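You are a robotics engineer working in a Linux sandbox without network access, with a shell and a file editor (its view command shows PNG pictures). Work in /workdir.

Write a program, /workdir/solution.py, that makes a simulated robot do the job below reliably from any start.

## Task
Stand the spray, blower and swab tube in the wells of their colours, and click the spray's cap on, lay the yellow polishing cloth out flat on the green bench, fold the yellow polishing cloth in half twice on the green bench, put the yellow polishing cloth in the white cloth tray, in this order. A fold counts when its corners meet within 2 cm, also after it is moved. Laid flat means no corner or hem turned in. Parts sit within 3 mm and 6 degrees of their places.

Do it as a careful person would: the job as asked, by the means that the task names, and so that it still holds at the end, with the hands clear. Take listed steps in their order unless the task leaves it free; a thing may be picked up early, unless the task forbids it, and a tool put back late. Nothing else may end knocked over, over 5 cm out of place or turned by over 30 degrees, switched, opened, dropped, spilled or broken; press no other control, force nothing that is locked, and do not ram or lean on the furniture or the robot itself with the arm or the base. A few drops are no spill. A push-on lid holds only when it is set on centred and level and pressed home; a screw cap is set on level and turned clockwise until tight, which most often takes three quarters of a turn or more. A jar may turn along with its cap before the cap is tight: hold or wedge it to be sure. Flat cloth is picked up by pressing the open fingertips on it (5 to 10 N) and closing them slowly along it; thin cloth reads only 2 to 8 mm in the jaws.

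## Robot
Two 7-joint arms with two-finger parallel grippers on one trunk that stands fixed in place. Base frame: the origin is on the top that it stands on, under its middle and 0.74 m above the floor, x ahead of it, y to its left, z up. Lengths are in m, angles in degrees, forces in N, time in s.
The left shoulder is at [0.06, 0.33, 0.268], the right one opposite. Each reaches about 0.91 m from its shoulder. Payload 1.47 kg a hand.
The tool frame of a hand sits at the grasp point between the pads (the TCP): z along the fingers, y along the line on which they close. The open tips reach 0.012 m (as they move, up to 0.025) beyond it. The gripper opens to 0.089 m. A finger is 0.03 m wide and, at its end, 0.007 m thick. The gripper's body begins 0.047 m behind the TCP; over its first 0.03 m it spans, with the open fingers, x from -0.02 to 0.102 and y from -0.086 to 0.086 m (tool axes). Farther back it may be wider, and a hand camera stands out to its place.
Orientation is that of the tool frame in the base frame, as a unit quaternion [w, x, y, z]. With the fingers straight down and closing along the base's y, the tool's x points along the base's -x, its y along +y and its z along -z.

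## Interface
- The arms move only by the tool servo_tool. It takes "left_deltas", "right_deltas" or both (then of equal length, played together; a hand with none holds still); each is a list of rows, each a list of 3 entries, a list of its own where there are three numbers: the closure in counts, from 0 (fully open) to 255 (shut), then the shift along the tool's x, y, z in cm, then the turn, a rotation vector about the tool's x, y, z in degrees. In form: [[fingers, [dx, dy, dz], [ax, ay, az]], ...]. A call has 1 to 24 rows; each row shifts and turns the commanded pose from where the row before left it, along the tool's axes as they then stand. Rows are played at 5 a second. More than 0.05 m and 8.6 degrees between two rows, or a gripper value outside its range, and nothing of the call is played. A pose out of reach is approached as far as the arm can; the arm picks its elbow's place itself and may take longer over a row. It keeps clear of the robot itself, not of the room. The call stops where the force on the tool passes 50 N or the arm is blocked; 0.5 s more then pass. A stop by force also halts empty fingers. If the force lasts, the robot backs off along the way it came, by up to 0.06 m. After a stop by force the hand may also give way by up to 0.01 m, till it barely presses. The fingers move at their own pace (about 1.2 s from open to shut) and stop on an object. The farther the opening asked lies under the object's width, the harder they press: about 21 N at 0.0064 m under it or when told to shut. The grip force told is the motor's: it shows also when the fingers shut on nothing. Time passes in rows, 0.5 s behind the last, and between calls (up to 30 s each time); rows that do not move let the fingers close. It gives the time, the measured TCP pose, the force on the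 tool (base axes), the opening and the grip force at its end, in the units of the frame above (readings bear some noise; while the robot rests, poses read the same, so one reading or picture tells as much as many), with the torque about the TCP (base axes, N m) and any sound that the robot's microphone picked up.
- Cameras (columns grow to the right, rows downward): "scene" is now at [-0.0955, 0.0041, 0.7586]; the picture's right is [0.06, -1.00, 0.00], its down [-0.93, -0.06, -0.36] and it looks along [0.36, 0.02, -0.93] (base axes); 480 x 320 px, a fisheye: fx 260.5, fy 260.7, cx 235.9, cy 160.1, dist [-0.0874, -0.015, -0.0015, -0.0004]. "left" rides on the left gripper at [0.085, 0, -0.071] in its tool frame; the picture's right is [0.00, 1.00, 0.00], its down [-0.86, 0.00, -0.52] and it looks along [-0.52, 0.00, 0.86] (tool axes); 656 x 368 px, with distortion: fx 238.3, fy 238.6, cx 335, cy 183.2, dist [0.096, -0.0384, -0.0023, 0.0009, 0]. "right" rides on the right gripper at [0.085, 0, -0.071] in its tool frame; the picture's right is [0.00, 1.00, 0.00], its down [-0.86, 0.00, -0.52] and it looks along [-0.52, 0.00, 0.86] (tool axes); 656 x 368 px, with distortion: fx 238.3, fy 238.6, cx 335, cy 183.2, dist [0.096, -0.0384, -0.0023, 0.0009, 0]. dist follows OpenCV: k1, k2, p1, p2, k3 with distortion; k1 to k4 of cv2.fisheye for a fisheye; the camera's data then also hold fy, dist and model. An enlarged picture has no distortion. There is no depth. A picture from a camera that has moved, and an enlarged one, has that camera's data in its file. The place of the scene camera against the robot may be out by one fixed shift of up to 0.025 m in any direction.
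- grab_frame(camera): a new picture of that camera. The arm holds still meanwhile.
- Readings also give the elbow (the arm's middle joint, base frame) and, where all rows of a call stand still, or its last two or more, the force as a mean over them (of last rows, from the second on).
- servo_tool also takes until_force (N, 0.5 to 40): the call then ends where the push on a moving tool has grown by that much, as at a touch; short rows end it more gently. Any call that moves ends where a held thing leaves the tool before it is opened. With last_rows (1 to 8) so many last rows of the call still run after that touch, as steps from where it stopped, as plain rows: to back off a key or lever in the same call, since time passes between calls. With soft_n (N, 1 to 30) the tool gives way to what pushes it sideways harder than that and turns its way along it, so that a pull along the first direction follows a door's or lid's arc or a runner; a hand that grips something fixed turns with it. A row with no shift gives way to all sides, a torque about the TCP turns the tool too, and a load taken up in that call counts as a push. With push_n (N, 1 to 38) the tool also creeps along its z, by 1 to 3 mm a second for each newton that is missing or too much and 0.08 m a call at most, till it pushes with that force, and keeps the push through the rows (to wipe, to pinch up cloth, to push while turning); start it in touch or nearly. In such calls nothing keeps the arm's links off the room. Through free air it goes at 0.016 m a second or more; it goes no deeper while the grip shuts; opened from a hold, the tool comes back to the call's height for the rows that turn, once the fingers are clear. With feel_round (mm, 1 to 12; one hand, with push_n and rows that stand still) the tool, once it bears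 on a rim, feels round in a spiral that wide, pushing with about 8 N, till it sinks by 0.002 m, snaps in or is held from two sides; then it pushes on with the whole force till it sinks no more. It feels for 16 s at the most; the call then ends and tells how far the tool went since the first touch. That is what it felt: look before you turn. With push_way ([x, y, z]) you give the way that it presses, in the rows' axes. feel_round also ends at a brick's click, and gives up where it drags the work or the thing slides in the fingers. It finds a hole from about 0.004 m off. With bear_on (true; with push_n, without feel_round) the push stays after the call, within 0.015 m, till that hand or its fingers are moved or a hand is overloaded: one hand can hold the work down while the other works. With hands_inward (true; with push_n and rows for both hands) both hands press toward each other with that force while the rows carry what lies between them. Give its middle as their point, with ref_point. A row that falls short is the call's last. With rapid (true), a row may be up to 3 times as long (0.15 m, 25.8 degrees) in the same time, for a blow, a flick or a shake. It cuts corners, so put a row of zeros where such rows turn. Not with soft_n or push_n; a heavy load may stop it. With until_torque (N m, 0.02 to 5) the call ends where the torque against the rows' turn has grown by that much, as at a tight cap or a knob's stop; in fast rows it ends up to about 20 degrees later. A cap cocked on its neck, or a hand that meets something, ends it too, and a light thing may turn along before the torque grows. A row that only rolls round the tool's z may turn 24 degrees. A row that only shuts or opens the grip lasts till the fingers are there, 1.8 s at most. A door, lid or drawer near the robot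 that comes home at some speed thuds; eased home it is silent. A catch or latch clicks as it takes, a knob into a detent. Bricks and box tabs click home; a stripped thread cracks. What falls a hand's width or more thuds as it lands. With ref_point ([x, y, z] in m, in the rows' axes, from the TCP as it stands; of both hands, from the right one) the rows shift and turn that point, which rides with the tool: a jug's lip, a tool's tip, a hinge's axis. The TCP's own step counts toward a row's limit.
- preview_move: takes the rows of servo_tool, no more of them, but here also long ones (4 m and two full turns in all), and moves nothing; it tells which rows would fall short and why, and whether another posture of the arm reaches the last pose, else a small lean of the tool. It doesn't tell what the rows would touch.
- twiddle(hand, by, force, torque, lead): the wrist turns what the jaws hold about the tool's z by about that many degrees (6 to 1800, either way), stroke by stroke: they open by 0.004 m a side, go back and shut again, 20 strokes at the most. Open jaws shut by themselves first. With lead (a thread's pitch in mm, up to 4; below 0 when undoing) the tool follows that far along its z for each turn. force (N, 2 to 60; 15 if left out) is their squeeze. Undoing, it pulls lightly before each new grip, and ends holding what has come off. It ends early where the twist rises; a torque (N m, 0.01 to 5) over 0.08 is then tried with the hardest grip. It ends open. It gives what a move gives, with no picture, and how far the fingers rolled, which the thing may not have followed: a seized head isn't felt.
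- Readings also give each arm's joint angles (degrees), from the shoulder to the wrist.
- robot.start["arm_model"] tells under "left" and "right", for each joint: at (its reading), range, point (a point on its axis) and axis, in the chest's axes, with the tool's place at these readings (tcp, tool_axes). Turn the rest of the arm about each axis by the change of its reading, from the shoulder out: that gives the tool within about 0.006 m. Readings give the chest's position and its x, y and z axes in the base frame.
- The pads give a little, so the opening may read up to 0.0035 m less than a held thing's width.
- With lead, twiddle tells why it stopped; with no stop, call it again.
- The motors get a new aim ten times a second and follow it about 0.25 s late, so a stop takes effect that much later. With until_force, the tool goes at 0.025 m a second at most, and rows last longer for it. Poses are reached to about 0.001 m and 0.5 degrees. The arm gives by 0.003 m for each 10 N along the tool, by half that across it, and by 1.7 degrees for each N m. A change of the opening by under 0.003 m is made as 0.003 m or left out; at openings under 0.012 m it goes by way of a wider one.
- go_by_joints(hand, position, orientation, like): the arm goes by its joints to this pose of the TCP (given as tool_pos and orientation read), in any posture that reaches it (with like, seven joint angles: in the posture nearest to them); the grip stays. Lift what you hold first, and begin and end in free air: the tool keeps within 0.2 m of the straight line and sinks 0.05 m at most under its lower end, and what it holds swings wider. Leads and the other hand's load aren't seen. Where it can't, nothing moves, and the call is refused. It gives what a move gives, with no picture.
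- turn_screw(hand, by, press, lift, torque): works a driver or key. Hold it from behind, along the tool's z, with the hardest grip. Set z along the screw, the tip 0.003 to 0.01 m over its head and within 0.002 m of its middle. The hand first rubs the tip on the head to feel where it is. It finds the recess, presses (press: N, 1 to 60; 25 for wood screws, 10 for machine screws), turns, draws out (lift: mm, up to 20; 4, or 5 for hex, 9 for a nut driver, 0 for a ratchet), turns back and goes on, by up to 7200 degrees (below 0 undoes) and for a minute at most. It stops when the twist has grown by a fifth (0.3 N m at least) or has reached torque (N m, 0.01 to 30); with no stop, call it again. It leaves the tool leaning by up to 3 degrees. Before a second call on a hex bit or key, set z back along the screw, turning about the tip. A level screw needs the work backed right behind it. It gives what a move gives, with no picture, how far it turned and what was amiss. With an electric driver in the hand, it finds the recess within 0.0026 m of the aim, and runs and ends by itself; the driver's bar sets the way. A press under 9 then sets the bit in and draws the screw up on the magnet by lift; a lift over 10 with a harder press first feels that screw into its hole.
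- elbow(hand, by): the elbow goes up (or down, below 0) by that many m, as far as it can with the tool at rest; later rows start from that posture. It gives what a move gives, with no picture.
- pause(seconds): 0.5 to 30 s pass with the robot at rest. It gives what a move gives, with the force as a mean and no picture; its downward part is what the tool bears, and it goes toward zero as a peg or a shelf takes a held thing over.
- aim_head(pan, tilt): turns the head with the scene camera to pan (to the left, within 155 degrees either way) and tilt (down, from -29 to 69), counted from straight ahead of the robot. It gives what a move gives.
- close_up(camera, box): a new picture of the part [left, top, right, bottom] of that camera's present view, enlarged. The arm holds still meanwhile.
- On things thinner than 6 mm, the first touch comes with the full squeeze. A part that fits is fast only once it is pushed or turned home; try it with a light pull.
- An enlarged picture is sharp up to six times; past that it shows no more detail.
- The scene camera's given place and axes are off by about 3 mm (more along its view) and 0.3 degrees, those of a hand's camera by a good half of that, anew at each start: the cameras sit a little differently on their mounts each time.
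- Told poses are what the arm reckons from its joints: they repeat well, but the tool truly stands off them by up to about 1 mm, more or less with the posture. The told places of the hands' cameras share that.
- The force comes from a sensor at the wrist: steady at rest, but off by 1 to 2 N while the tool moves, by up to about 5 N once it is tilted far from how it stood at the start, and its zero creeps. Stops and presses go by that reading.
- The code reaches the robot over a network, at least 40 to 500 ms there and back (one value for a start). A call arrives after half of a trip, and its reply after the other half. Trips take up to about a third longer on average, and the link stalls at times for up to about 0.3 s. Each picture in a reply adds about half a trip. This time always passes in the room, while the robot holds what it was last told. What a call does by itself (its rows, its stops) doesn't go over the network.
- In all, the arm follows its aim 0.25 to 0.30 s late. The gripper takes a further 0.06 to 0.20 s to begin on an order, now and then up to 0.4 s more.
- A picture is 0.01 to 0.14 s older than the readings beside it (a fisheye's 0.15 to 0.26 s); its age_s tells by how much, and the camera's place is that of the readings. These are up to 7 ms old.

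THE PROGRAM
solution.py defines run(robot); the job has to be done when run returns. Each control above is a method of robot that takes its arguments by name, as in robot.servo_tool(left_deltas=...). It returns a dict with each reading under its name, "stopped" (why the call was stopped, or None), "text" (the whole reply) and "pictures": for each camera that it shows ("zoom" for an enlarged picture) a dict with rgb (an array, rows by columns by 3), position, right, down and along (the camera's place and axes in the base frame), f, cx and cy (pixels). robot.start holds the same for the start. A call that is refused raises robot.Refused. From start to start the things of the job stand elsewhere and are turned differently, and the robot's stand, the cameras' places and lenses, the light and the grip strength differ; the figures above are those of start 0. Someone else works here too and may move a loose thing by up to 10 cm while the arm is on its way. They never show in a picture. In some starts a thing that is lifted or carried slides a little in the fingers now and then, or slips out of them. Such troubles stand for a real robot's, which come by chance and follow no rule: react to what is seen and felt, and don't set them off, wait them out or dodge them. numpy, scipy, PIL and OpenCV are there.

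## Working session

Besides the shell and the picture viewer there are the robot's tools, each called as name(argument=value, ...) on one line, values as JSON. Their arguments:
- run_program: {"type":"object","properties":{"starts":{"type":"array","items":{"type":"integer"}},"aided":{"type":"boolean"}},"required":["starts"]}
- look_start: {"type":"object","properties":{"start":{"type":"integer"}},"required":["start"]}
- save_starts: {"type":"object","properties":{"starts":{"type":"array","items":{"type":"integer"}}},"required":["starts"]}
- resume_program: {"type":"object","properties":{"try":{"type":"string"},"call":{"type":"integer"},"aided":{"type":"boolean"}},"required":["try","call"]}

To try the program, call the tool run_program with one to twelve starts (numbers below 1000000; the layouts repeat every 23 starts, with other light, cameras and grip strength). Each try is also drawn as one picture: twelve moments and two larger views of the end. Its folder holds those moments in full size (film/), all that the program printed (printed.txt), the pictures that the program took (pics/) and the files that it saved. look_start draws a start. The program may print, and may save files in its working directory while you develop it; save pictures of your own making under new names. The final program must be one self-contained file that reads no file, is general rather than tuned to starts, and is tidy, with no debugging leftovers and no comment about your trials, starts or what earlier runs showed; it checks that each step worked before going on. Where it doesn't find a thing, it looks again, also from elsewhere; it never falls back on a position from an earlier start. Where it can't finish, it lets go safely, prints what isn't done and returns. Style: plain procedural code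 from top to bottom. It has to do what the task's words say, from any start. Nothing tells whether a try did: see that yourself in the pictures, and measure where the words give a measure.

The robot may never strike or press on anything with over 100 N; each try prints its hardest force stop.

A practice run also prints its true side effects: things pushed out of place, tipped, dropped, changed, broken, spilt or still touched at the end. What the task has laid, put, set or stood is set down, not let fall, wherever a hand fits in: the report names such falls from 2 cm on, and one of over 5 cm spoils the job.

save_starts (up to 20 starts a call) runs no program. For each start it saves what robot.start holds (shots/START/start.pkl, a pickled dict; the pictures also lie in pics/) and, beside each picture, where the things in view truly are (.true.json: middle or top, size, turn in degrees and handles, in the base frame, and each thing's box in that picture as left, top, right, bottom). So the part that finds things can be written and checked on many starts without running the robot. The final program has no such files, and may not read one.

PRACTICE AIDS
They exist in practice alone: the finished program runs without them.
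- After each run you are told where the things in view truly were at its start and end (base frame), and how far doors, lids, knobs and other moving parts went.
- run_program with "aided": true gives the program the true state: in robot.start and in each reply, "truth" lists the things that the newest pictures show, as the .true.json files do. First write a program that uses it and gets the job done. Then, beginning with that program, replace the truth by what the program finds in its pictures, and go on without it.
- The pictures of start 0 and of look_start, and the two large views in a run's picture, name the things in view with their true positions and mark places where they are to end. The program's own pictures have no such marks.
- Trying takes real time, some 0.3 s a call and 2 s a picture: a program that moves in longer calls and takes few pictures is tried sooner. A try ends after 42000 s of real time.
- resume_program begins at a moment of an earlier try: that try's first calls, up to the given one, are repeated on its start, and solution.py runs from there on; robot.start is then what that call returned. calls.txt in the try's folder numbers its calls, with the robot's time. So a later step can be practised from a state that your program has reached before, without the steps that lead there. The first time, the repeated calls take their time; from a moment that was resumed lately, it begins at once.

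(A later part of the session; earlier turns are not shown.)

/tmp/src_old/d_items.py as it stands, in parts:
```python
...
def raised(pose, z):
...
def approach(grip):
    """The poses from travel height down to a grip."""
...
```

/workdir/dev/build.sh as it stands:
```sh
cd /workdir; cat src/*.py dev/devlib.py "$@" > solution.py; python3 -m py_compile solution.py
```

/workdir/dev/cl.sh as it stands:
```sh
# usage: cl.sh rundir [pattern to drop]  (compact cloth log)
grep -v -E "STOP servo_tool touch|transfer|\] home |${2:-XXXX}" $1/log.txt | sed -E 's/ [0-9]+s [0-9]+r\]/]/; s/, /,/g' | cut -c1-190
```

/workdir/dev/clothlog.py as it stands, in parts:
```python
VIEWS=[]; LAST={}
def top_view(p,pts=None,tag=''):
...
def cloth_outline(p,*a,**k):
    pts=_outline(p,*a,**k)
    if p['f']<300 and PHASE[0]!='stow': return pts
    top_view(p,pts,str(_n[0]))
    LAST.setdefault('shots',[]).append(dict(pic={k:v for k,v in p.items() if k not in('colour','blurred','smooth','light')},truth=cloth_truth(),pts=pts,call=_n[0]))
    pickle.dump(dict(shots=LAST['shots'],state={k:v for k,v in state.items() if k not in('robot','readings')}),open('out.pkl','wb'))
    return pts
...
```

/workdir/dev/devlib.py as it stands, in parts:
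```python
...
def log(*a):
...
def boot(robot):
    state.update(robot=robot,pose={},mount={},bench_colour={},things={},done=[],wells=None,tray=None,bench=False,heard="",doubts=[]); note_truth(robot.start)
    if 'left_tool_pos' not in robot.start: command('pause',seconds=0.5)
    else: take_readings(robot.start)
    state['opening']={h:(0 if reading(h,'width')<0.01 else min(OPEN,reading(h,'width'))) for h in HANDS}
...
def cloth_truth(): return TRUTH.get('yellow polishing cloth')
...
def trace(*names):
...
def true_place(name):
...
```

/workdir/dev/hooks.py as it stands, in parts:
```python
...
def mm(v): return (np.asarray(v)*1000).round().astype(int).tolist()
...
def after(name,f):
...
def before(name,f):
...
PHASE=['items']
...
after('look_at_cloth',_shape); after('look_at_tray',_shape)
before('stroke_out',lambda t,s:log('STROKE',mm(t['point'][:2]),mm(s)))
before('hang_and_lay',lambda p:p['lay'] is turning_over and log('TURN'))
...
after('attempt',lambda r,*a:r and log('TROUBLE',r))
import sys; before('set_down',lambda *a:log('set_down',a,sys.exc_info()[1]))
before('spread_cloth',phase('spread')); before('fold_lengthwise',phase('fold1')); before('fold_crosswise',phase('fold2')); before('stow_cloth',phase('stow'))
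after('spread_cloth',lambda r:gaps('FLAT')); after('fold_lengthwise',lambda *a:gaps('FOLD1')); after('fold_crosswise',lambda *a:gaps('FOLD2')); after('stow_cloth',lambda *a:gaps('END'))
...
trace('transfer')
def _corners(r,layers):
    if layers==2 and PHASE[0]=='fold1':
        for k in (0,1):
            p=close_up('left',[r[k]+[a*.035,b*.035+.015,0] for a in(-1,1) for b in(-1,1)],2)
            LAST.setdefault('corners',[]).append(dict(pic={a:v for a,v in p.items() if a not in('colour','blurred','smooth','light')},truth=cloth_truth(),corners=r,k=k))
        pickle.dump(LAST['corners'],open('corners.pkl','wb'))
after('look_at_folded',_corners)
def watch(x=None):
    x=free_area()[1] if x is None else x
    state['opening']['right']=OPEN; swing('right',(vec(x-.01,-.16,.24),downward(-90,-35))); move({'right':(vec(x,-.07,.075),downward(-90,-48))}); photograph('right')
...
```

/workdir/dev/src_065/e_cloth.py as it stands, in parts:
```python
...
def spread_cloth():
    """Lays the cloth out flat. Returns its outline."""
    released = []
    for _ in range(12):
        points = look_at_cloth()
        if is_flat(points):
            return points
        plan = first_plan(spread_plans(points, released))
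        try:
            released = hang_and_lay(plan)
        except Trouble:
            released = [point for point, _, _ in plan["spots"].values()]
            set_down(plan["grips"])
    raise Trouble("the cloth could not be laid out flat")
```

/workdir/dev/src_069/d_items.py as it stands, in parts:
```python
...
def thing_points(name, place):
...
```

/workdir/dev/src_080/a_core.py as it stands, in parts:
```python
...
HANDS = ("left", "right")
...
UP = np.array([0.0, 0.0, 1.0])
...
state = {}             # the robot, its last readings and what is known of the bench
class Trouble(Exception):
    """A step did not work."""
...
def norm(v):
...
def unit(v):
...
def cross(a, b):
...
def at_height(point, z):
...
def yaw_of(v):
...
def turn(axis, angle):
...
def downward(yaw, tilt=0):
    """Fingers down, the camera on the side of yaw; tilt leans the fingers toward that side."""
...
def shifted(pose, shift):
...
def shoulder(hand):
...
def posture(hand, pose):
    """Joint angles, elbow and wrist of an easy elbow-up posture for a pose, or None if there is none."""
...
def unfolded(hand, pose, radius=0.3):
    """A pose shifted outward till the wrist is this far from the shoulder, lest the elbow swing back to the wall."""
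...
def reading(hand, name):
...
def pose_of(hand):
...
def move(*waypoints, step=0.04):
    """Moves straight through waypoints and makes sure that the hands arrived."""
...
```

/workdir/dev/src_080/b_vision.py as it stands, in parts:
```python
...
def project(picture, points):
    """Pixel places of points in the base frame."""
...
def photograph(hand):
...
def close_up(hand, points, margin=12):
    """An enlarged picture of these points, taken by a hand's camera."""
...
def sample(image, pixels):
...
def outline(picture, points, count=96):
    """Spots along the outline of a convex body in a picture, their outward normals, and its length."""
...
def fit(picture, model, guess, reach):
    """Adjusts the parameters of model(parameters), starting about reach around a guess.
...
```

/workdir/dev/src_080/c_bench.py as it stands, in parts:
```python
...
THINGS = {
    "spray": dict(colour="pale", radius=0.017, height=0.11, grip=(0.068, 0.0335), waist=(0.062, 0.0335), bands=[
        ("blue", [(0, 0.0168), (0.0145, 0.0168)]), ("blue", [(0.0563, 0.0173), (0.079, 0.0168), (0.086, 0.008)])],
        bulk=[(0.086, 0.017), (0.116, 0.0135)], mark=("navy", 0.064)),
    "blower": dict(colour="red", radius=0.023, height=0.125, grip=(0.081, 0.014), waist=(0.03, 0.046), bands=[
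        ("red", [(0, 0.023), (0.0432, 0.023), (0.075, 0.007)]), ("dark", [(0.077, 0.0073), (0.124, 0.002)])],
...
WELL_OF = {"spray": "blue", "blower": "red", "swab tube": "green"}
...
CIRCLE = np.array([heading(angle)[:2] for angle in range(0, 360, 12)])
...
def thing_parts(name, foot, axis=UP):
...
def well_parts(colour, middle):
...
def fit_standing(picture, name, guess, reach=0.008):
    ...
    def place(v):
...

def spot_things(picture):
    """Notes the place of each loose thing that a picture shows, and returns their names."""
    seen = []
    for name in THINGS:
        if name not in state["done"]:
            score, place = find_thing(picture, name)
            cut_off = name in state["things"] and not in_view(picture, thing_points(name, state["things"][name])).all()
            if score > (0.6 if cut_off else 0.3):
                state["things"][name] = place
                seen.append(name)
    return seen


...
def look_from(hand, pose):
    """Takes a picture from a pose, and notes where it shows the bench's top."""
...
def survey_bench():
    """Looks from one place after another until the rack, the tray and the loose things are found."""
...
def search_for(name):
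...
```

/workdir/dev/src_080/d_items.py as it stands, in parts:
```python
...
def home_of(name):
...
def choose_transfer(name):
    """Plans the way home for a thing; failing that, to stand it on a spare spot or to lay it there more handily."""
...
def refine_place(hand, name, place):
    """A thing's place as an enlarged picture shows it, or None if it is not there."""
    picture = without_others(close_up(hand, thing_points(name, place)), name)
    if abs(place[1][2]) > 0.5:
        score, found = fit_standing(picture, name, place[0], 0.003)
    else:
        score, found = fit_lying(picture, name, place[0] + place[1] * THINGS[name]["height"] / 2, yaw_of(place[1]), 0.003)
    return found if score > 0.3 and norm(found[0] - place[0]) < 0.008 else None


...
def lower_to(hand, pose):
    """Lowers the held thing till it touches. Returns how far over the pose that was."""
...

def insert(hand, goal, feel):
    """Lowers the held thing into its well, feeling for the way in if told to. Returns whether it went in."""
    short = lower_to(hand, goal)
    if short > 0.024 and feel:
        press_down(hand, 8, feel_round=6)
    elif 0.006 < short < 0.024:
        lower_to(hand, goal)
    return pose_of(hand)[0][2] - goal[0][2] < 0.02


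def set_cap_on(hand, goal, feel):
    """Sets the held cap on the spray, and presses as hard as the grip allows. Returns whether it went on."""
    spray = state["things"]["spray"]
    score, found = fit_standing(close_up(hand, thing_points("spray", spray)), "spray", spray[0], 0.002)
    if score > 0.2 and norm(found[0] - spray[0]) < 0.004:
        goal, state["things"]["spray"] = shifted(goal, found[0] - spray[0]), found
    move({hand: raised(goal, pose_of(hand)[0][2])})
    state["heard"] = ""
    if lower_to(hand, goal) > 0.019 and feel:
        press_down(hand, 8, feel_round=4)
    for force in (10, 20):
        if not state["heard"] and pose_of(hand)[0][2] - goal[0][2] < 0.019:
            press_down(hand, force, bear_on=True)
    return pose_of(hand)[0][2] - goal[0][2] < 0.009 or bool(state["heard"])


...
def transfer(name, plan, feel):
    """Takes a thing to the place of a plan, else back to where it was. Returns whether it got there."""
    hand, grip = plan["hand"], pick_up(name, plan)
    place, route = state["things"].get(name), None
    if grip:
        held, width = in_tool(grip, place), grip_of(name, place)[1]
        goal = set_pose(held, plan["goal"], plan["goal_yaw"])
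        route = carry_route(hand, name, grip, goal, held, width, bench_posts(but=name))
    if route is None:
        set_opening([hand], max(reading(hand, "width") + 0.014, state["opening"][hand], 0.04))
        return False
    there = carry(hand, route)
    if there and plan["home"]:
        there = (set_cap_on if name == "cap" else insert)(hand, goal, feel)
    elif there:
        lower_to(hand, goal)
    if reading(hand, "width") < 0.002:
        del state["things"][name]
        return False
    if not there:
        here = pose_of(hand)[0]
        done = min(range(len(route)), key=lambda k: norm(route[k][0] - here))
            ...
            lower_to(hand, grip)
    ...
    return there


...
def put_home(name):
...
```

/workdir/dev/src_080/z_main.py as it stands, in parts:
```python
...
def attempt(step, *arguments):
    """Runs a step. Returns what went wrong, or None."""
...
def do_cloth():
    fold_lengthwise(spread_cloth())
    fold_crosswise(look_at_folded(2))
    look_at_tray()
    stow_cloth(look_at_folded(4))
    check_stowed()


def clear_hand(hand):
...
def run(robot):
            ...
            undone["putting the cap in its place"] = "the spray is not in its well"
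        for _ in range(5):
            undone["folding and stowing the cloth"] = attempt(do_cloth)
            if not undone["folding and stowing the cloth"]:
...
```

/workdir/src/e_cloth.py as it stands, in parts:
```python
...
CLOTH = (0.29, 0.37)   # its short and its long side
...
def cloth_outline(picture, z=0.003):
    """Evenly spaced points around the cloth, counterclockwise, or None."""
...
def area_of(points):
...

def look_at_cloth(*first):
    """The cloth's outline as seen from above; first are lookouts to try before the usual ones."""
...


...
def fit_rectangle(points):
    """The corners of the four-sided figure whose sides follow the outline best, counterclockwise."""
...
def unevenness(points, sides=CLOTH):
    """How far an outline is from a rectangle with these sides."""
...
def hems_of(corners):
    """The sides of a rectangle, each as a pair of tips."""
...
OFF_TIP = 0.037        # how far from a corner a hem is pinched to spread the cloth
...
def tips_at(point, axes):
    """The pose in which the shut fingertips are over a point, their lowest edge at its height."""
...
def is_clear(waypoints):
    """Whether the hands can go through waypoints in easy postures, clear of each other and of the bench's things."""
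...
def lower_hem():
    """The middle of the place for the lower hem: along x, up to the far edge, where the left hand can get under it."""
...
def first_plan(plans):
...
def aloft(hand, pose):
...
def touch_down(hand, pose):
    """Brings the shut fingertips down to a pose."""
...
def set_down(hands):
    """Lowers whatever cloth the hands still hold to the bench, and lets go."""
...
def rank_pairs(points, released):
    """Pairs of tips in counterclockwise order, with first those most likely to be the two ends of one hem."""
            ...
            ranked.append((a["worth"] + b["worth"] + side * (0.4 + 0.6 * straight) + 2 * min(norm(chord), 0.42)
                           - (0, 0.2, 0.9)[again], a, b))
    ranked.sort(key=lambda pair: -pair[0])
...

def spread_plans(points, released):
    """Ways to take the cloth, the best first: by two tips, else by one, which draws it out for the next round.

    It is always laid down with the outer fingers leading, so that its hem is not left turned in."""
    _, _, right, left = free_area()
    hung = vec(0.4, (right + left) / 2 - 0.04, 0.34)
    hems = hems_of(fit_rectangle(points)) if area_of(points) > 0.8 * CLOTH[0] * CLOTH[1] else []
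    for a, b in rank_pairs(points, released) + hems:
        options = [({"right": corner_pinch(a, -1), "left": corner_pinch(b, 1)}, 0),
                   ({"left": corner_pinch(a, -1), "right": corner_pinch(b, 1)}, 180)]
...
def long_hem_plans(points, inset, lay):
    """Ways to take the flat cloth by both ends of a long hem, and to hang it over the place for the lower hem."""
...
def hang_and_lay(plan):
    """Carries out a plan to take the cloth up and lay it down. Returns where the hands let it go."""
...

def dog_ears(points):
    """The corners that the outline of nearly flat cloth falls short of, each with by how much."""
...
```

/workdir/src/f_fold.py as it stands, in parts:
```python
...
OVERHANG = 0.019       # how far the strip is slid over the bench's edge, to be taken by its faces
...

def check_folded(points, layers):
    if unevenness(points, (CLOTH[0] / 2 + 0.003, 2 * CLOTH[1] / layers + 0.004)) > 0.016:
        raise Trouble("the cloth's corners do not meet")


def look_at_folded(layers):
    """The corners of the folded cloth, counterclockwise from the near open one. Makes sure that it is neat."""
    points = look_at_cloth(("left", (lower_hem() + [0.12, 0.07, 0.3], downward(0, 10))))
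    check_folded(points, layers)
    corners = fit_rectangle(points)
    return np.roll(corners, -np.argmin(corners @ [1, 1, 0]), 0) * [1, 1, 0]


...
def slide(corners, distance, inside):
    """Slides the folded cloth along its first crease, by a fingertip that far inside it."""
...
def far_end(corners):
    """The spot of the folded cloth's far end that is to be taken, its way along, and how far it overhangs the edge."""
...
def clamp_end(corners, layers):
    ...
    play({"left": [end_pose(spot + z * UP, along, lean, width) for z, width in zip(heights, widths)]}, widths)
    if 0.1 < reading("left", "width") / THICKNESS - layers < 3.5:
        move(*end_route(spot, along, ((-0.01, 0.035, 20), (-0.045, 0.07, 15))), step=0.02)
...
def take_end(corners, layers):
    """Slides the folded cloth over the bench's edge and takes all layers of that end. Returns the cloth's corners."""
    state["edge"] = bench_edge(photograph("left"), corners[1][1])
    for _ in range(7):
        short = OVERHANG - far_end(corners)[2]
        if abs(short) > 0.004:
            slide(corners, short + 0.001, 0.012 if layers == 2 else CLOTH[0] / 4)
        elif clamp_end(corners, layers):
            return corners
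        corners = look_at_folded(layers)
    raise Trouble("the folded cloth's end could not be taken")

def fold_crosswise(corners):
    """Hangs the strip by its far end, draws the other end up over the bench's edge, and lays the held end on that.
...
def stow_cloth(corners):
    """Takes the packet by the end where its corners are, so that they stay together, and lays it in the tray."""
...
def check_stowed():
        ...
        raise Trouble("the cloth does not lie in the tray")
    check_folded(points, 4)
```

```bash
cd /workdir; cp -r src dev/src_082; python3 - <<'P'
import re
def sub(f,a,b):
    s=open(f).read(); assert s.count(a)==1,(f,a,s.count(a)); open(f,'w').write(s.replace(a,b))
e,f,d,z='src/e_cloth.py','src/f_fold.py','src/d_items.py','src/z_main.py'
s=open(e).read(); s=s[:s.index('def dog_ears(points):')]+'''def shortfall(corner):
    """How far the cloth falls short of a corner, seen from straight above: from aside, a curl would hide it."""
    for hand, aside in itertools.product(HANDS, (0, 50, -50, 100, -100, 150, -150)):
        axes = downward(yaw_of(corner - shoulder(hand)) + aside, 10)
        pose = corner + 0.34 * UP - axes @ state["mount"]["right"]["position"], axes
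        if posture(hand, pose) and np.allclose(unfolded(hand, pose)[0], pose[0]):
            look_from(hand, pose)
            points = cloth_outline(close_up(hand, corner + np.c_[0.1 * CIRCLE, 0 * CIRCLE[:, 0]]))
            if points is not None:
                return norm(points - corner).min()
    raise Trouble("a corner of the cloth could not be seen")


def stroke_out(tip, short):
    """Pins the cloth inside a dog-ear with one finger, and strokes it open with the other; so it is if it lies on top."""
    out, depth = -unit(tip["onward"] + tip["back"]), min(2 * short + 0.018, 0.07)
    for hand, own in itertools.product(HANDS, (90, -90)):
        pose = tips_at(tip["point"] - depth * out + 0.004 * UP, downward(yaw_of(out) + own))
        if is_clear([{hand: shifted(pose, depth * out)}, {hand: pose}, {hand: aloft(hand, pose)}]):
            touch_down(hand, pose)
            let_go([hand], out, depth + 0.004)
            return


def smooth_corner(tip, limit):
    """Strokes a corner out if it is turned in. Returns whether it lies flat now."""
    for _ in range(2):
        short = shortfall(tip["point"])
        if short < limit:
            return True
        stroke_out(tip, short)
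    return shortfall(tip["point"]) < limit


def spread_cloth():
    """Lays the cloth out flat, and turns it over where something stays turned under. Returns its outline."""
    released, near_misses = [], 0
    for count in range(20):
        points, turn_over = look_at_cloth(), False
        if unevenness(points) < 0.03:
            leeway = 0.001 * min(near_misses, 4)
            smooth = all([smooth_corner(tip, 0.009 + leeway / 2) for tip, _ in hems_of(fit_rectangle(points))])
            points = look_at_cloth()
            if smooth and unevenness(points) < 0.012 + leeway:
                return points
            near_misses += 1
            turn_over = not smooth or near_misses % 4 == 0
        plan = first_plan(itertools.chain(long_hem_plans(points, OFF_TIP, turning_over) if turn_over else [],
                                          spread_plans(points, released, afresh=count % 7 == 6)))
        try:
            released = hang_and_lay(plan)
        except Trouble:
            released = [point for point, _, _ in plan["spots"].values()]
            set_down(plan["grips"])
    raise Trouble("the cloth could not be laid out flat")
'''
open(e,'w').write(s)
sub(e,'''def spread_plans(points, released):
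    """Ways to take the cloth, the best first: by two tips, else by one, which draws it out for the next round.

    It is always laid down with the outer fingers leading, so that its hem is not left turned in."""''','''def spread_plans(points, released, afresh):
    """Ways to take the cloth, the best first: by two tips, else by one, which draws it out for the next round.

    With afresh, cloth that is still doubled is taken by one tip. It is always laid down with the outer fingers
    leading, so that its hem is not left turned in."""''')
sub(e,'''    hems = hems_of(fit_rectangle(points)) if area_of(points) > 0.8 * CLOTH[0] * CLOTH[1] else []
    for a, b in rank_pairs(points, released) + hems:
''','''    pairs = [] if afresh and share_open(points) < 0.65 else rank_pairs(points, released)
    for a, b in pairs + (hems_of(fit_rectangle(points)) if share_open(points) > 0.8 else []):
''')
sub(e,'''                           - (0, 0.2, 0.9)[again], a, b))''','''                           - (0, 0.2, 0.9 if share_open(points) > 0.65 else np.inf)[again], a, b))''')
sub(e,'''def look_at_cloth(*first):''','''def share_open(points):
    return area_of(points) / np.prod(CLOTH)


def look_at_cloth(*first):''')
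sub(f,'''def check_folded(points, layers):
    if unevenness(points, (CLOTH[0] / 2 + 0.003, 2 * CLOTH[1] / layers + 0.004)) > 0.016:
        raise Trouble("the cloth's corners do not meet")


def look_at_folded(layers):
    """The corners of the folded cloth, counterclockwise from the near open one. Makes sure that it is neat."""
    points = look_at_cloth(("left", (lower_hem() + [0.12, 0.07, 0.3], downward(0, 10))))
    check_folded(points, layers)
    corners = fit_rectangle(points)
    return np.roll(corners, -np.argmin(corners @ [1, 1, 0]), 0) * [1, 1, 0]
''','''def insist(is_neat):
    """Gives up a fold that is not neat, unless this is the last attempt."""
    doubt = "the cloth's corners may not meet"
    if not is_neat and state["attempts"]:
        raise Trouble(doubt)
    if not is_neat and doubt not in state["doubts"]:
        state["doubts"].append(doubt)


def check_outline(points, layers):
    insist(unevenness(points, (CLOTH[0] / 2 + 0.002, 2.05 * CLOTH[1] / layers)) < 0.018)


def look_at_folded(layers):
    """The corners of the folded cloth, counterclockwise from the near open one. Makes sure that its outline is neat."""
    points = look_at_cloth(("left", (lower_hem() + [0.12, 0.07, 0.3], downward(0, 10))))
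    check_outline(points, layers)
    corners = fit_rectangle(points)
    return np.roll(corners, -np.argmin(corners @ [1, 1, 0]), 0) * [1, 1, 0]


def border_inside(corners, index, depth):
    """The strongest step in brightness deeper than this inside a corner, as the border of a short top layer makes."""
    corner = corners[index] + 0.003 * UP
    way = unit(unit(corners[index - 1] - corner) + unit(corners[index - 3] - corner))
    picture = close_up("left", corner + 0.015 * way + np.c_[0.035 * CIRCLE, 0 * CIRCLE[:, 0]], 2)
    light = cv2.GaussianBlur(np.log(picture["rgb"][..., :2].sum(2, dtype=np.float32) + 1), (0, 0), picture["f"] / 650)
    middles, steps = corner + np.arange(depth, 0.04, 0.0005)[:, None, None] * way, []
    for aside in range(-45, 46, 15):
        across = turn(UP, aside) @ way
        lines = middles + np.linspace(-0.007, 0.007, 21)[:, None] * cross(UP, across)
        outer, inner = (sample(light, project(picture, lines + s * 0.0008 * across)).mean(1) for s in (-1, 1))
        steps.append((inner - outer).max())
    return max(steps)


def check_fold(layers):
    """Makes sure that the top layer reaches the corners under it. Returns the folded cloth's corners."""
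    corners = look_at_folded(layers)
    for index in (0, 1) if layers == 2 else (1,):
        insist(border_inside(corners, index, 0.016 if layers == 2 else 0.026) < 0.035)
    return corners
''')
sub(f,"    if 0.1 < reading(","    if -0.7 < reading(")
sub(f,'''    for _ in range(7):
        short = OVERHANG - far_end(corners)[2]
        if abs(short) > 0.004:
            slide(corners, short + 0.001, 0.012 if layers == 2 else CLOTH[0] / 4)
        elif clamp_end(corners, layers):
            return corners
        corners = look_at_folded(layers)
''','''    for _ in range(12):
        short = OVERHANG - far_end(corners)[2]
        if 0.004 > short > -0.005 and clamp_end(corners, layers):
            return corners
        slide(corners, short + 0.001 if short >= 0.004 else -0.035, 0.012 if layers == 2 else CLOTH[0] / 4)
        corners = look_at_folded(layers)
''')
sub(f,'''    """Slides the folded cloth over the bench's edge and takes all layers of that end. Returns the cloth's corners."""''','''    """Slides the folded cloth over the bench's edge and takes all layers of that end. Returns the cloth's corners.

    An end that hangs over too far, or that the fingers missed, is first drawn back to straighten it."""''')
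sub(f,"    check_folded(points, 4)","    check_outline(points, 4)")
sub(z,"fold_crosswise(look_at_folded(2))","fold_crosswise(check_fold(2))")
sub(z,"stow_cloth(look_at_folded(4))","stow_cloth(check_fold(4))")
sub(z,"        for _ in range(5):\n",'        for state["attempts"] in range(4, -1, -1):\n')
# items: look at the well from over it
sub(d,'''def insert(hand, goal, feel):
    """Lowers the held thing into its well, feeling for the way in if told to. Returns whether it went in."""
    short = lower_to(hand, goal)''','''def line_up(hand, goal, parts):
    """Looks at the well or the spray that lies under the held thing, and moves over it. Returns by how far it was off."""
    picture = close_up(hand, np.vstack([points for _, points in parts]))
    score, off = fit(picture, lambda v: [(colour, points + [*v, 0]) for colour, points in parts], [0, 0], [0.002] * 2)
    off = at_height(off, 0) * (score > 0.2 and norm(off) < 0.004)
    move({hand: raised(shifted(goal, off), pose_of(hand)[0][2])})
    return off


def insert(hand, name, goal, feel):
    """Lowers the held thing into its well, feeling for the way in if told to. Returns whether it went in."""
    goal = shifted(goal, line_up(hand, goal, well_parts(WELL_OF[name], home_of(name)[0])))
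    short = lower_to(hand, goal)''')
sub(d,'''    spray = state["things"]["spray"]
    score, found = fit_standing(close_up(hand, thing_points("spray", spray)), "spray", spray[0], 0.002)
    if score > 0.2 and norm(found[0] - spray[0]) < 0.004:
        goal, state["things"]["spray"] = shifted(goal, found[0] - spray[0]), found
    move({hand: raised(goal, pose_of(hand)[0][2])})
''','''    foot = state["things"]["spray"][0]
    off = line_up(hand, goal, thing_parts("spray", foot))
    goal, state["things"]["spray"] = shifted(goal, off), (foot + off, UP)
''')
sub(d,'''        there = (set_cap_on if name == "cap" else insert)(hand, goal, feel)''','''        there = set_cap_on(hand, goal, feel) if name == "cap" else insert(hand, name, goal, feel)''')
h='dev/hooks.py'
s=open(h).read()
s=s[:s.index('def _corners(r,layers):')]+s[s.index('def watch('):]
s=s.replace("before('stroke_out'","""def _sf(r,c):
    t=cloth_truth(); k=np.array(t['own_corners']) if t else np.zeros((1,3)); k=k[np.argmin(norm(k-c))]
    log('short',mm(r),'at',mm(c[:2]),'true',mm(k-c*[1,1,0]))
after('shortfall',_sf); after('border_inside',lambda r,c,i,d:log('border',i,mm(r)))
after('line_up',lambda r,h,g,p:log('line_up',(r*1000).round(1)[:2],((p[0][1].mean(0)+r)*1000).round(1)[:2]))
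before('stroke_out'""")
s+='''
_ce=clamp_end
def clamp_end(*a):
    global let_go
    keep=let_go
    def let_go(*b): log('jaws',reading('left','width')); keep(*b)
    try: return _ce(*a)
    finally: let_go=keep
'''
open(h,'w').write(s)
sub('dev/clothlog.py',"    if p['f']<300 and PHASE[0]!='stow': return pts","    if p['f']<300 and PHASE[0]!='stow' or sys._getframe(1).f_code.co_name=='shortfall': return pts")
sub('dev/clothlog.py',"VIEWS=[]; LAST={}","import sys\nVIEWS=[]; LAST={}")
sub('dev/devlib.py','heard="",doubts=[])','heard="",doubts=[],attempts=1)')
P
cat > dev/e41.py <<'P'
def do_cloth(): pass
P
sh dev/build.sh dev/clothlog.py dev/hooks.py dev/e41.py
```

```text
(no output)
```

run_program(starts=[21,25,20,41], aided=true)

```text
start 21: the program ran to its end; ended at 129 s after 92 calls; force stops 0; side effects: none; picture: runs/084_start21/film.png
truly, at the start (base frame, m): cleaner spray middle [0.315, -0.373, 0.055], turned -102.0 degrees; dust blower middle [0.145, -0.223, 0.063], turned 19.0 degrees; swab tube middle [0.537, -0.401, 0.045], turned 49.0 degrees; spray cap middle [0.206, -0.355, 0.015], turned -85.0 degrees; yellow polishing cloth middle [0.302, 0.193, 0.016], its own corners [[0.341, 0.164, 0.001], [0.418, 0.191, 0.008], [0.239, 0.26, 0.001], [0.214, 0.093, 0.001]], 24% lying open; green bench top [0.21, 0.0, 0.0], turned 90.0 degrees; white cloth tray top [0.43, -0.22, 0.004], turned 90.0 degrees; white cloth tray middle [0.43, -0.22, 0.013], turned 90.0 degrees
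truly, at the end (base frame, m): cleaner spray middle [0.24, -0.251, 0.06], turned -102.0 degrees; dust blower middle [0.241, -0.186, 0.068], turned 18.0 degrees; swab tube middle [0.24, -0.126, 0.05], turned 79.0 degrees; spray cap middle [0.24, -0.251, 0.106], turned -85.0 degrees; yellow polishing cloth middle [0.302, 0.193, 0.016], its own corners [[0.341, 0.164, 0.001], [0.418, 0.191, 0.008], [0.239, 0.26, 0.001], [0.214, 0.093, 0.001]], 24% lying open; green bench top [0.21, 0.0, 0.0], turned 90.0 degrees; white cloth tray top [0.43, -0.22, 0.004], turned 90.0 degrees; red test lead middle [0.258, 0.61, 0.003]; red plug middle [0.131, 0.584, 0.006], turned 90.0 degrees; yellow test lead middle [0.258, 0.726, 0.003]; red plug middle [0.131, 0.636, 0.006], turned 90.0 degrees; yellow plug middle [0.134, 0.7, 0.006], turned 90.0 degrees; white cloth tray middle [0.43, -0.22, 0.013], turned 90.0 degrees; yellow plug middle [0.134, 0.752, 0.006], turned 90.0 degrees

start 25: the program ran to its end; ended at 158 s after 95 calls; force stops 0; side effects: none; picture: runs/084_start25/film.png
truly, at the start (base frame, m): dust blower middle [0.295, -0.39, 0.063], turned 153.0 degrees; swab tube middle [0.532, -0.383, 0.045], turned 157.0 degrees; spray cap middle [0.069, -0.17, 0.015], turned -158.0 degrees; yellow polishing cloth middle [0.242, 0.122, 0.019], its own corners [[0.308, 0.08, 0.001], [0.344, 0.151, 0.007], [0.171, 0.181, 0.011], [0.197, 0.02, 0.001]], 20% lying open; green bench top [0.21, 0.0, 0.0], turned 90.0 degrees; white cloth tray top [0.43, -0.22, 0.004], turned 90.0 degrees; white cloth tray middle [0.43, -0.22, 0.013], turned 90.0 degrees
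truly, at the end (base frame, m): cleaner spray middle [0.241, -0.249, 0.06], turned -100.0 degrees; dust blower middle [0.241, -0.186, 0.068], turned 153.0 degrees; swab tube middle [0.24, -0.125, 0.05], turned -168.0 degrees; spray cap middle [0.241, -0.249, 0.106], turned -159.0 degrees; yellow polishing cloth middle [0.242, 0.122, 0.019], its own corners [[0.308, 0.08, 0.001], [0.344, 0.151, 0.007], [0.171, 0.181, 0.011], [0.197, 0.02, 0.001]], 20% lying open; green bench top [0.21, 0.0, 0.0], turned 90.0 degrees; white cloth tray top [0.43, -0.22, 0.004], turned 90.0 degrees; red test lead middle [0.258, 0.61, 0.003]; red plug middle [0.131, 0.584, 0.006], turned 90.0 degrees; yellow test lead middle [0.258, 0.726, 0.003]; red plug middle [0.131, 0.636, 0.006], turned 90.0 degrees; yellow plug middle [0.134, 0.7, 0.006], turned 90.0 degrees; white cloth tray middle [0.43, -0.22, 0.013], turned 90.0 degrees; yellow plug middle [0.134, 0.752, 0.006], turned 90.0 degrees

start 20: the program ran to its end; ended at 132 s after 92 calls; force stops 0; side effects: none; picture: runs/084_start20/film.png
truly, at the start (base frame, m): cleaner spray middle [0.547, -0.374, 0.055], turned -164.0 degrees; dust blower middle [0.441, -0.376, 0.063], turned 76.0 degrees; swab tube middle [0.255, -0.393, 0.045], turned 48.0 degrees; spray cap middle [0.327, -0.358, 0.015], turned 37.0 degrees; yellow polishing cloth middle [0.281, 0.141, 0.017], its own corners [[0.354, 0.095, 0.001], [0.394, 0.166, 0.008], [0.2, 0.198, 0.001], [0.253, 0.033, 0.001]], 25% lying open; green bench top [0.21, 0.0, 0.0], turned 90.0 degrees; white cloth tray top [0.43, -0.22, 0.004], turned 90.0 degrees; white cloth tray middle [0.43, -0.22, 0.013], turned 90.0 degrees
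truly, at the end (base frame, m): cleaner spray middle [0.24, -0.251, 0.06], turned -164.0 degrees; dust blower middle [0.24, -0.187, 0.068], turned 76.0 degrees; swab tube middle [0.24, -0.125, 0.05], turned 123.0 degrees; spray cap middle [0.24, -0.251, 0.106], turned 142.0 degrees; yellow polishing cloth middle [0.281, 0.141, 0.017], its own corners [[0.354, 0.095, 0.001], [0.394, 0.166, 0.008], [0.2, 0.198, 0.001], [0.253, 0.033, 0.001]], 25% lying open; green bench top [0.21, 0.0, 0.0], turned 90.0 degrees; white cloth tray top [0.43, -0.22, 0.004], turned 90.0 degrees; red test lead middle [0.258, 0.61, 0.003]; red plug middle [0.131, 0.584, 0.006], turned 90.0 degrees; yellow test lead middle [0.258, 0.726, 0.003]; red plug middle [0.131, 0.636, 0.006], turned 90.0 degrees; yellow plug middle [0.134, 0.7, 0.006], turned 90.0 degrees; white cloth tray middle [0.43, -0.22, 0.013], turned 90.0 degrees; yellow plug middle [0.134, 0.752, 0.006], turned 90.0 degrees

start 41: the program ran to its end; ended at 123 s after 89 calls; force stops 0; side effects: none; picture: runs/084_start41/film.png
truly, at the start (base frame, m): cleaner spray middle [0.188, -0.338, 0.055], turned -24.0 degrees; dust blower middle [0.473, -0.451, 0.063], turned -47.0 degrees; swab tube middle [0.31, -0.411, 0.045], turned 64.0 degrees; spray cap middle [0.243, -0.44, 0.015], turned -172.0 degrees; yellow polishing cloth middle [0.316, 0.202, 0.018], its own corners [[0.364, 0.147, 0.001], [0.433, 0.198, 0.01], [0.25, 0.262, 0.014], [0.23, 0.115, 0.001]], 23% lying open; green bench top [0.21, -0.05, 0.0], turned 90.0 degrees; white cloth tray top [0.43, -0.27, 0.004], turned 90.0 degrees; door lever middle [-0.222, -0.661, 0.281], turned to -0.0 degrees (shut 0.0, open 40.0);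 door middle [-0.222, -0.95, 0.259], turned to 0.0 degrees (shut 0.0, open 100.0); white cloth tray middle [0.43, -0.27, 0.013], turned 90.0 degrees
truly, at the end (base frame, m): cleaner spray middle [0.24, -0.301, 0.06], turned -24.0 degrees; dust blower middle [0.241, -0.236, 0.068], turned -47.0 degrees; swab tube middle [0.241, -0.175, 0.05], turned 94.0 degrees; spray cap middle [0.24, -0.301, 0.106], turned -172.0 degrees; yellow polishing cloth middle [0.316, 0.202, 0.018], its own corners [[0.364, 0.147, 0.001], [0.433, 0.198, 0.01], [0.25, 0.262, 0.014], [0.23, 0.115, 0.001]], 23% lying open; green bench top [0.21, -0.05, 0.0], turned 90.0 degrees; white cloth tray top [0.43, -0.27, 0.004], turned 90.0 degrees; red test lead middle [0.258, 0.56, 0.003]; yellow test lead middle [0.258, 0.676, 0.003]; red plug middle [0.131, 0.534, 0.006], turned 90.0 degrees; red plug middle [0.131, 0.586, 0.006], turned 90.0 degrees; yellow plug middle [0.134, 0.65, 0.006], turned 90.0 degrees; white cloth tray middle [0.43, -0.27, 0.013], turned 90.0 degrees; yellow plug middle [0.134, 0.702, 0.006], turned 90.0 degrees
truly, parts that move: door lever turns from 0 (shut) to 40 (open) degrees: -0 at the start, -0 to -0 on the way, -0 at the end; door turns from 0 (shut) to 100 (open) degrees: 0 at the start, 0 to 0 on the way, 0 at the end
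```

```bash
cd /workdir; for d in runs/084_*; do grep -E "line_up|transfer|row 10" $d/log.txt | sed -E 's/ [0-9]+s [0-9]+r\]/]/; s/STOP servo_tool //' | cut -c1-100; echo; done; cat dev/e15.py dev/plantest.py
```

```text
[23] line_up [-0.2 -1.6] [ 241.1 -249.7]
[26] transfer (spray,(right,15,-20,15)) -> True
[42] line_up [-0.5 -0.7] [ 240.5 -185.3]
[45] transfer (blower,(right,45,-10,45)) -> True
[62] line_up [-0.7 -0.3] [ 240.2 -124. ]
[65] transfer (swab tube,(right,0,-20,75)) -> True
[82] line_up [-0.3 -2.6] [ 241.1 -250.7]
[86] transfer (cap,(right,-90,-20,15)) -> True

[21] line_up [-0.   0.9] [ 239.9 -251.5]
[24] transfer (spray,(right,15,-20,15)) -> True
[40] line_up [0.2 0.2] [ 240.5 -187.7]
[43] transfer (blower,(right,45,-30,45)) -> True
[50] transfer (swab tube,(right,-55.34,-20,-75)([0.47, -0.07, 0.0],[0.0, 0.0, 1.0])) -> False
[63] line_up [0.  0.7] [ 240.9 -126. ]
[66] transfer (swab tube,(right,45,-10,75)) -> True
[83] line_up [-0.3 -0. ] [ 239.7 -252.4]
[87] transfer (cap,(right,-15,-30,-15)) -> True

[23] line_up [-0.2 -1.8] [ 240.9 -250.1]
[26] transfer (spray,(right,-15,-30,-15)) -> True
[42] line_up [ 0.1 -1.1] [ 241.  -185.7]
[45] transfer (blower,(right,15,-20,15)) -> True
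[62] line_up [-0.5 -0.6] [ 240.3 -124.4]
[67] transfer (swab tube,(right,45,-10,75)) -> True
[84] line_up [-1.  -1.4] [ 240.1 -249.8]
[89] transfer (cap,(right,60,-30,60)) -> True

[21] line_up [ 0.1 -0.4] [ 240.9 -299.6]
[24] transfer (spray,(right,0,-40,0)) -> True
[40] line_up [ 0.3 -0.6] [ 241.  -235.8]
[43] transfer (blower,(right,15,-20,15)) -> True
[60] line_up [-0.9 -0.1] [ 239.9 -174.4]
[63] transfer (swab tube,(right,45,-20,75)) -> True
[80] line_up [ 0.5 -1.2] [ 241.2 -300.4]
[84] transfer (cap,(right,-15,-30,-15)) -> True

trace('choose_transfer','search_for','insert','set_cap_on','click_cap')
CUR={}; DROPPED=[]
_transfer=transfer
def transfer(name,plan,feel):
    CUR.clear(); CUR.update(name=name); log('believed',short(state['things'][name]),'true',true_place(name)); r=_transfer(name,plan,feel); log('transfer',r); return r
_pick=pick_up
def pick_up(name,plan):
    g=_pick(name,plan)
    if g: log('gripped w',reading(plan['hand'],'width'),short(state['things'][name]),true_place(name))
    else: log('not gripped',short(state['things'].get(name)),true_place(name))
    return g
_carry=carry
def carry(hand,route):
    n=CUR['name']
    if n not in DROPPED:
        DROPPED.append(n); glide({hand:route[0]},{hand:route[1]}); p=pose_of(hand); q=between(p,route[2],0.25)
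        q=(q[0]+[0,0,0.01],q[1]@turn([1,0,0],14)@turn([0,1,0],-14)); glide({hand:q}); set_opening([hand],0.07); glide({hand:shifted(p,0.06*UP)}); set_opening([hand],0); photograph(hand); log('DROPPED',true_place(n)); return False
    return _carry(hand,route)
def run(robot):
    boot(robot)
    try: survey_bench()
    except Trouble as t: log('TROUBLE',t); return
    for name in THINGS:
        try: put_home(name); log('DONE',name,true_place(name))
        except Trouble as t: log('TROUBLE',t,true_place(name)); print(t)
        if name=='spray' and 'spray' not in state['done']: return
    rise('right')
exec(open('/workdir/dev/off.py').read())
import json
def setup(s):
    T={t['name']+('T' if 'top' in t else ''):t for f in glob.glob(f'shots/{s}/pics/*.true.json') for t in json.load(open(f))['things']}
    c=vec(*T['green benchT']['top']); tray=c+[0.22,-0.22,0]
    state['tray']=vec(tray[0],tray[1],0); state['wells']={k:tray+[-0.189,d,WELL_FLOOR] for k,d in (('green',.095),('red',.034),('blue',-.029))}
    state['things']={n:(at_height(T[N]['centre'],0),UP) for n,N in NAMES.items() if N in T}
    g=bench_grid(0.005); state['bench']=(abs(g[...,0]-c[0])<0.39)&(abs(g[...,1]-c[1])<0.43)&(norm(g-vec(*T['yellow polishing cloth']['centre']))>0.15)
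    return c
def solve(n):
    out=[]
    for k in range(5):
        try: p=choose_transfer(n)
        except Trouble: return out+['FAIL']
        out.append((p['hand'][0],round(p['yaw']),p['tilt'],round(p['goal_yaw']))+(() if p['home'] else (p['goal'][0][:2].round(2).tolist(),'up' if p['goal'][1][2]>.5 else 'lie')))
        state['things'][n]=p['goal']
        if p['home']: return out
    return out+['LOOP']
if sys.argv[1]=='std':
  for s in range(23):
    setup(s); t=time.time(); print(s,[solve(n) for n in THINGS if n in state['things'] and (n!='cap' or 'spray' in state['things'])],round(time.time()-t))
    b=yaw_of(state["wells"]["red"] - shoulder("right")); over = at_height(state["wells"]["red"], TRAVEL_Z), downward(b, -15)
    assert posture('right',approach("right", shifted(over, 0.1 * heading(b) - 0.1 * UP))[0])
elif sys.argv[1]=='lie':
  rng=np.random.default_rng(int(sys.argv[2]))
  for k in range(24):
    s=rng.integers(23); c=setup(s); n=list(THINGS)[k%4]
    if len(state['things'])<4: continue
    for m in list(THINGS)[:k%4]: state['things'][m]=home_of(m)
    th=THINGS[n]
    while 1:
        mid=state['things'][n][0]*1+[*rng.normal(0,.06,2),0]; u=heading(rng.uniform(0,360)); mid[2]=floor_at(mid)+th['radius']
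        sp=np.array([[*(mid+u*a*th['height']),th['radius']] for a in (-.4,-.2,0,.2,.4)])
        if gap_to_posts(sp,bench_posts(but=n))>0 and mid[1]>c[1]-.41 and mid[0]<c[0]+.37: break
    state['things'][n]=(mid-u*th['height']/2,u)
    if n=='cap' and k%8==7: state['things'][n]=(at_height(mid,.03),-UP)
    t=time.time(); print(s,n,mid[:2].round(2),round(yaw_of(u)),'gap',round(gap_to_posts(sp,bench_posts(but=n)),3),solve(n),round(time.time()-t),flush=True)

if sys.argv[1]=='dbg':
 for st,n in ((0,'spray'),(4,'swab tube'),(13,'blower')):
  setup(st)
  for m in list(THINGS)[:list(THINGS).index(n)]: state['things'][m]=home_of(m)
  pl=state['things'][n]; posts=bench_posts(n); w=grip_of(n,pl)[1]; print(st,n,{k:v[0][:2].tolist() for k,v in state['things'].items()},home_of(n)[0])
  for tilt in (0,-10,-20,-30,-40,-48):
    held=in_tool(grip_pose(n,pl,0,tilt),pl)
    a=[(y,round(1000*c)) for y in range(-180,180,15) if (c:=clearance('right',approach('right',grip_pose(n,pl,y,tilt)),w+.026,posts))>0]
    b=[(y,round(1000*c)) for y in range(-180,180,15) if (c:=clearance('right',approach('right',set_pose(held,home_of(n),y)),w+.014,posts))>0]
    print(tilt,a,'|',b)
```

```bash
cd /workdir; grep -l DROPPED runs/*/log.txt | while read f; do echo "$f"; grep -E "DROPPED|DONE|TROUBLE" $f | sed -E 's/ [0-9]+s [0-9]+r\]/]/' | cut -c1-90 | tail -3; done; python3 dev/plantest.py lie 1 2>&1 | cut -c1-200
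```

```text
runs/021_start10/log.txt
[23] DROPPED ([0.222, -0.329, 0.017], 90)
[167] TROUBLE the spray could not be put in its place ([0.23, -0.01, 0.017], 90)
runs/021_start11/log.txt
[23] DROPPED ([0.081, -0.195, 0.017], 90)
[77] TROUBLE the spray could not be put in its place ([0.081, -0.195, 0.017], 90)
runs/021_start13/log.txt
[152] DONE swab tube ([0.24, -0.124, 0.05], 0)
[168] DROPPED ([0.236, -0.875, -0.725], 180)
[187] TROUBLE the cap was not found ([0.236, -0.875, -0.725], 180)
runs/021_start14/log.txt
[177] DONE swab tube ([0.241, -0.124, 0.05], 0)
[197] DROPPED ([0.52, -0.117, -0.725], 0)
[217] TROUBLE the cap was not found ([0.52, -0.117, -0.725], 0)
10 spray [ 0.3  -0.39] 163 gap 0.008 [('r', -17, -20, 38, [0.51, 0.02], 'lie'), ('r', 38, 45, 15, [0.14, 0.14], 'up'), ('r', 45, -20, 45)] 2
11 blower [ 0.39 -0.4 ] 73 gap 0.009 [('r', 73, -30, 150, [0.44, 0.02], 'up'), ('r', 45, -10, 45)] 3
11 swab tube [ 0.52 -0.38] 175 gap 0.043 [('r', -5, 0, 45, [0.47, 0.08], 'lie'), ('r', 45, 45, 30, [0.08, 0.14], 'up'), ('r', 60, -10, 75)] 4
2 spray [ 0.18 -0.38] -11 gap 0.004 ['FAIL'] 0
22 blower [ 0.43 -0.4 ] -53 gap 0.011 [('r', -53, -30, -60, [0.44, -0.01], 'up'), ('r', 45, -10, 45)] 3
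4 swab tube [ 0.18 -0.34] -177 gap 0.009 ['FAIL'] 1
13 cap [ 0.36 -0.38] 53 gap 0.039 [('l', 150, -36, -140, [0.48, 0.03], 'lie'), ('r', 40, 55, 75, [0.41, -0.01], 'up'), ('r', 30, -20, 30)] 7
12 spray [ 0.18 -0.21] -44 gap 0.012 [('l', -44, 0, -109, [0.22, 0.13], 'lie'), ('r', 71, 45, 75, [0.47, -0.16], 'up'), ('r', 30, -20, 30)] 3
18 blower [ 0.49 -0.46] 94 gap 0.011 [('r', 94, -30, 150, [0.41, -0.04], 'up'), ('r', 45, -20, 45)] 3
12 swab tube [ 0.25 -0.34] 137 gap 0.07 [('r', -43, -30, 23, [0.51, -0.14], 'lie'), ('r', 23, 45, 15, [0.08, 0.17], 'up'), ('r', 45, -10, 75)] 3
9 cap [-0.07 -0.18] 155 gap 0.111 [('l', 155, -30, 105, [-0.19, 0.05], 'up'), ('r', 120, 0, 120, [-0.19, 0.05], 'up'), ('r', 120, 0, 120, [-0.19, 0.05], 'up'), ('r', 120, 0, 120, [-0.19, 0.05], 'up'),
20 spray [ 0.56 -0.39] -109 gap 0.011 [('r', -109, -20, -60, [0.44, 0.02], 'up'), ('r', 30, -20, 30)] 4
19 blower [ 0.34 -0.33] 152 gap 0.012 [('r', -28, 0, 19, [0.53, -0.17], 'lie'), ('r', 19, 55, 15, [0.47, -0.16], 'up'), ('r', 45, -10, 45)] 3
11 swab tube [ 0.54 -0.38] -145 gap 0.023 [('r', -145, -20, -60, [0.44, 0.02], 'up'), ('r', 75, -10, 75)] 2
15 cap [ 0.13 -0.25] -180 gap 0.024 ['FAIL'] 4
12 spray [ 0.17 -0.21] 106 gap 0.032 [('r', 106, -36, 135, [0.47, -0.16], 'up'), ('r', 30, -20, 30)] 2
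1 blower [ 0.22 -0.29] 140 gap 0.046 [('r', -40, -30, 20, [0.5, -0.17], 'lie'), ('r', 20, 55, 15, [0.47, -0.16], 'up'), ('r', 45, -10, 45)] 3
22 swab tube [ 0.14 -0.26] -21 gap 0.013 [('l', -21, -20, -135, [0.44, -0.01], 'up'), ('r', 75, -10, 75)] 1
22 cap [ 0.47 -0.38] 137 gap 0.037 [('r', -43, 0, 40, [0.45, -0.0], 'lie'), ('r', 40, 55, 90, [0.44, -0.01], 'up'), ('r', 30, -20, 30)] 3
7 spray [ 0.23 -0.44] 0 gap 0.005 ['FAIL'] 0
8 blower [ 0.28 -0.32] 131 gap 0.028 [('r', -49, -20, 24, [0.5, -0.13], 'lie'), ('r', 24, 45, -15, [0.38, 0.02], 'up'), ('r', 60, 0, 60)] 4
21 swab tube [ 0.37 -0.4 ] 80 gap 0.026 [('r', 80, -20, 150, [0.41, -0.01], 'up'), ('r', 75, -10, 75)] 4
17 cap [ 0.2  -0.24] -96 gap 0.009 ['FAIL'] 2
```

```bash
cd /workdir; python3 - <<'P'
def sub(f,a,b):
    s=open(f).read(); assert s.count(a)==1,(f,a,s.count(a)); open(f,'w').write(s.replace(a,b))
c,d='src/c_bench.py','src/d_items.py'
sub(c,'''def spot_things(picture):''','''def end_for_end(name, place):
    return place[0] + THINGS[name]["height"] * place[1], -place[1]


def as_known(name, place):
    """The cap looks the same either way round from afar, so it keeps the way that is known of it."""
    known = state["things"].get(name, place)
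    return end_for_end(name, place) if name == "cap" and place[1] @ known[1] < 0 else place


def spot_things(picture):''')
sub(c,'''                state["things"][name] = place
''','''                state["things"][name] = as_known(name, place)
''')
sub(d,'''yaw_of(place[1]), 0.003)
    return''','''yaw_of(place[1]), 0.003)
    found = as_known(name, found)
    return''')
P
cat > dev/e42.py <<'P'
trace('choose_transfer','search_for','set_cap_on')
PICS=[]
_cu=close_up
def close_up(h,*a,**k):
    p=_cu(h,*a,**k)
    if sys._getframe(1).f_code.co_name=='refine_place' and sys._getframe(1).f_locals['name']=='cap':
        PICS.append(dict(pic={k:v for k,v in p.items() if k not in('colour','blurred','smooth')},place=state['things']['cap'],truth=TRUTH.get('spray cap'))); pickle.dump(PICS,open('caps.pkl','wb'))
        log('capview',short(state['things']['cap']),true_place('cap'))
    return p
def run(robot):
    boot(robot); survey_bench(); put_home('spray')
    for k in range(2):
        state['things']['cap']=end_for_end('cap',state['things']['cap'])
        for n in range(5):
            if 'cap' not in state['things']: search_for('cap')
            plan=choose_transfer('cap'); hand=plan['hand']
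            if plan['home']: break
            if transfer('cap',plan,False):
                move(*({hand: pose} for pose in approach(hand, pose_of(hand))[2:0:-1])); spot_things(photograph(hand)); log('now',short(state['things']['cap']),true_place('cap'))
    put_home('cap'); clear_hand('right')
P
sh dev/build.sh dev/clothlog.py dev/hooks.py dev/e42.py
```

```text
(no output)
```

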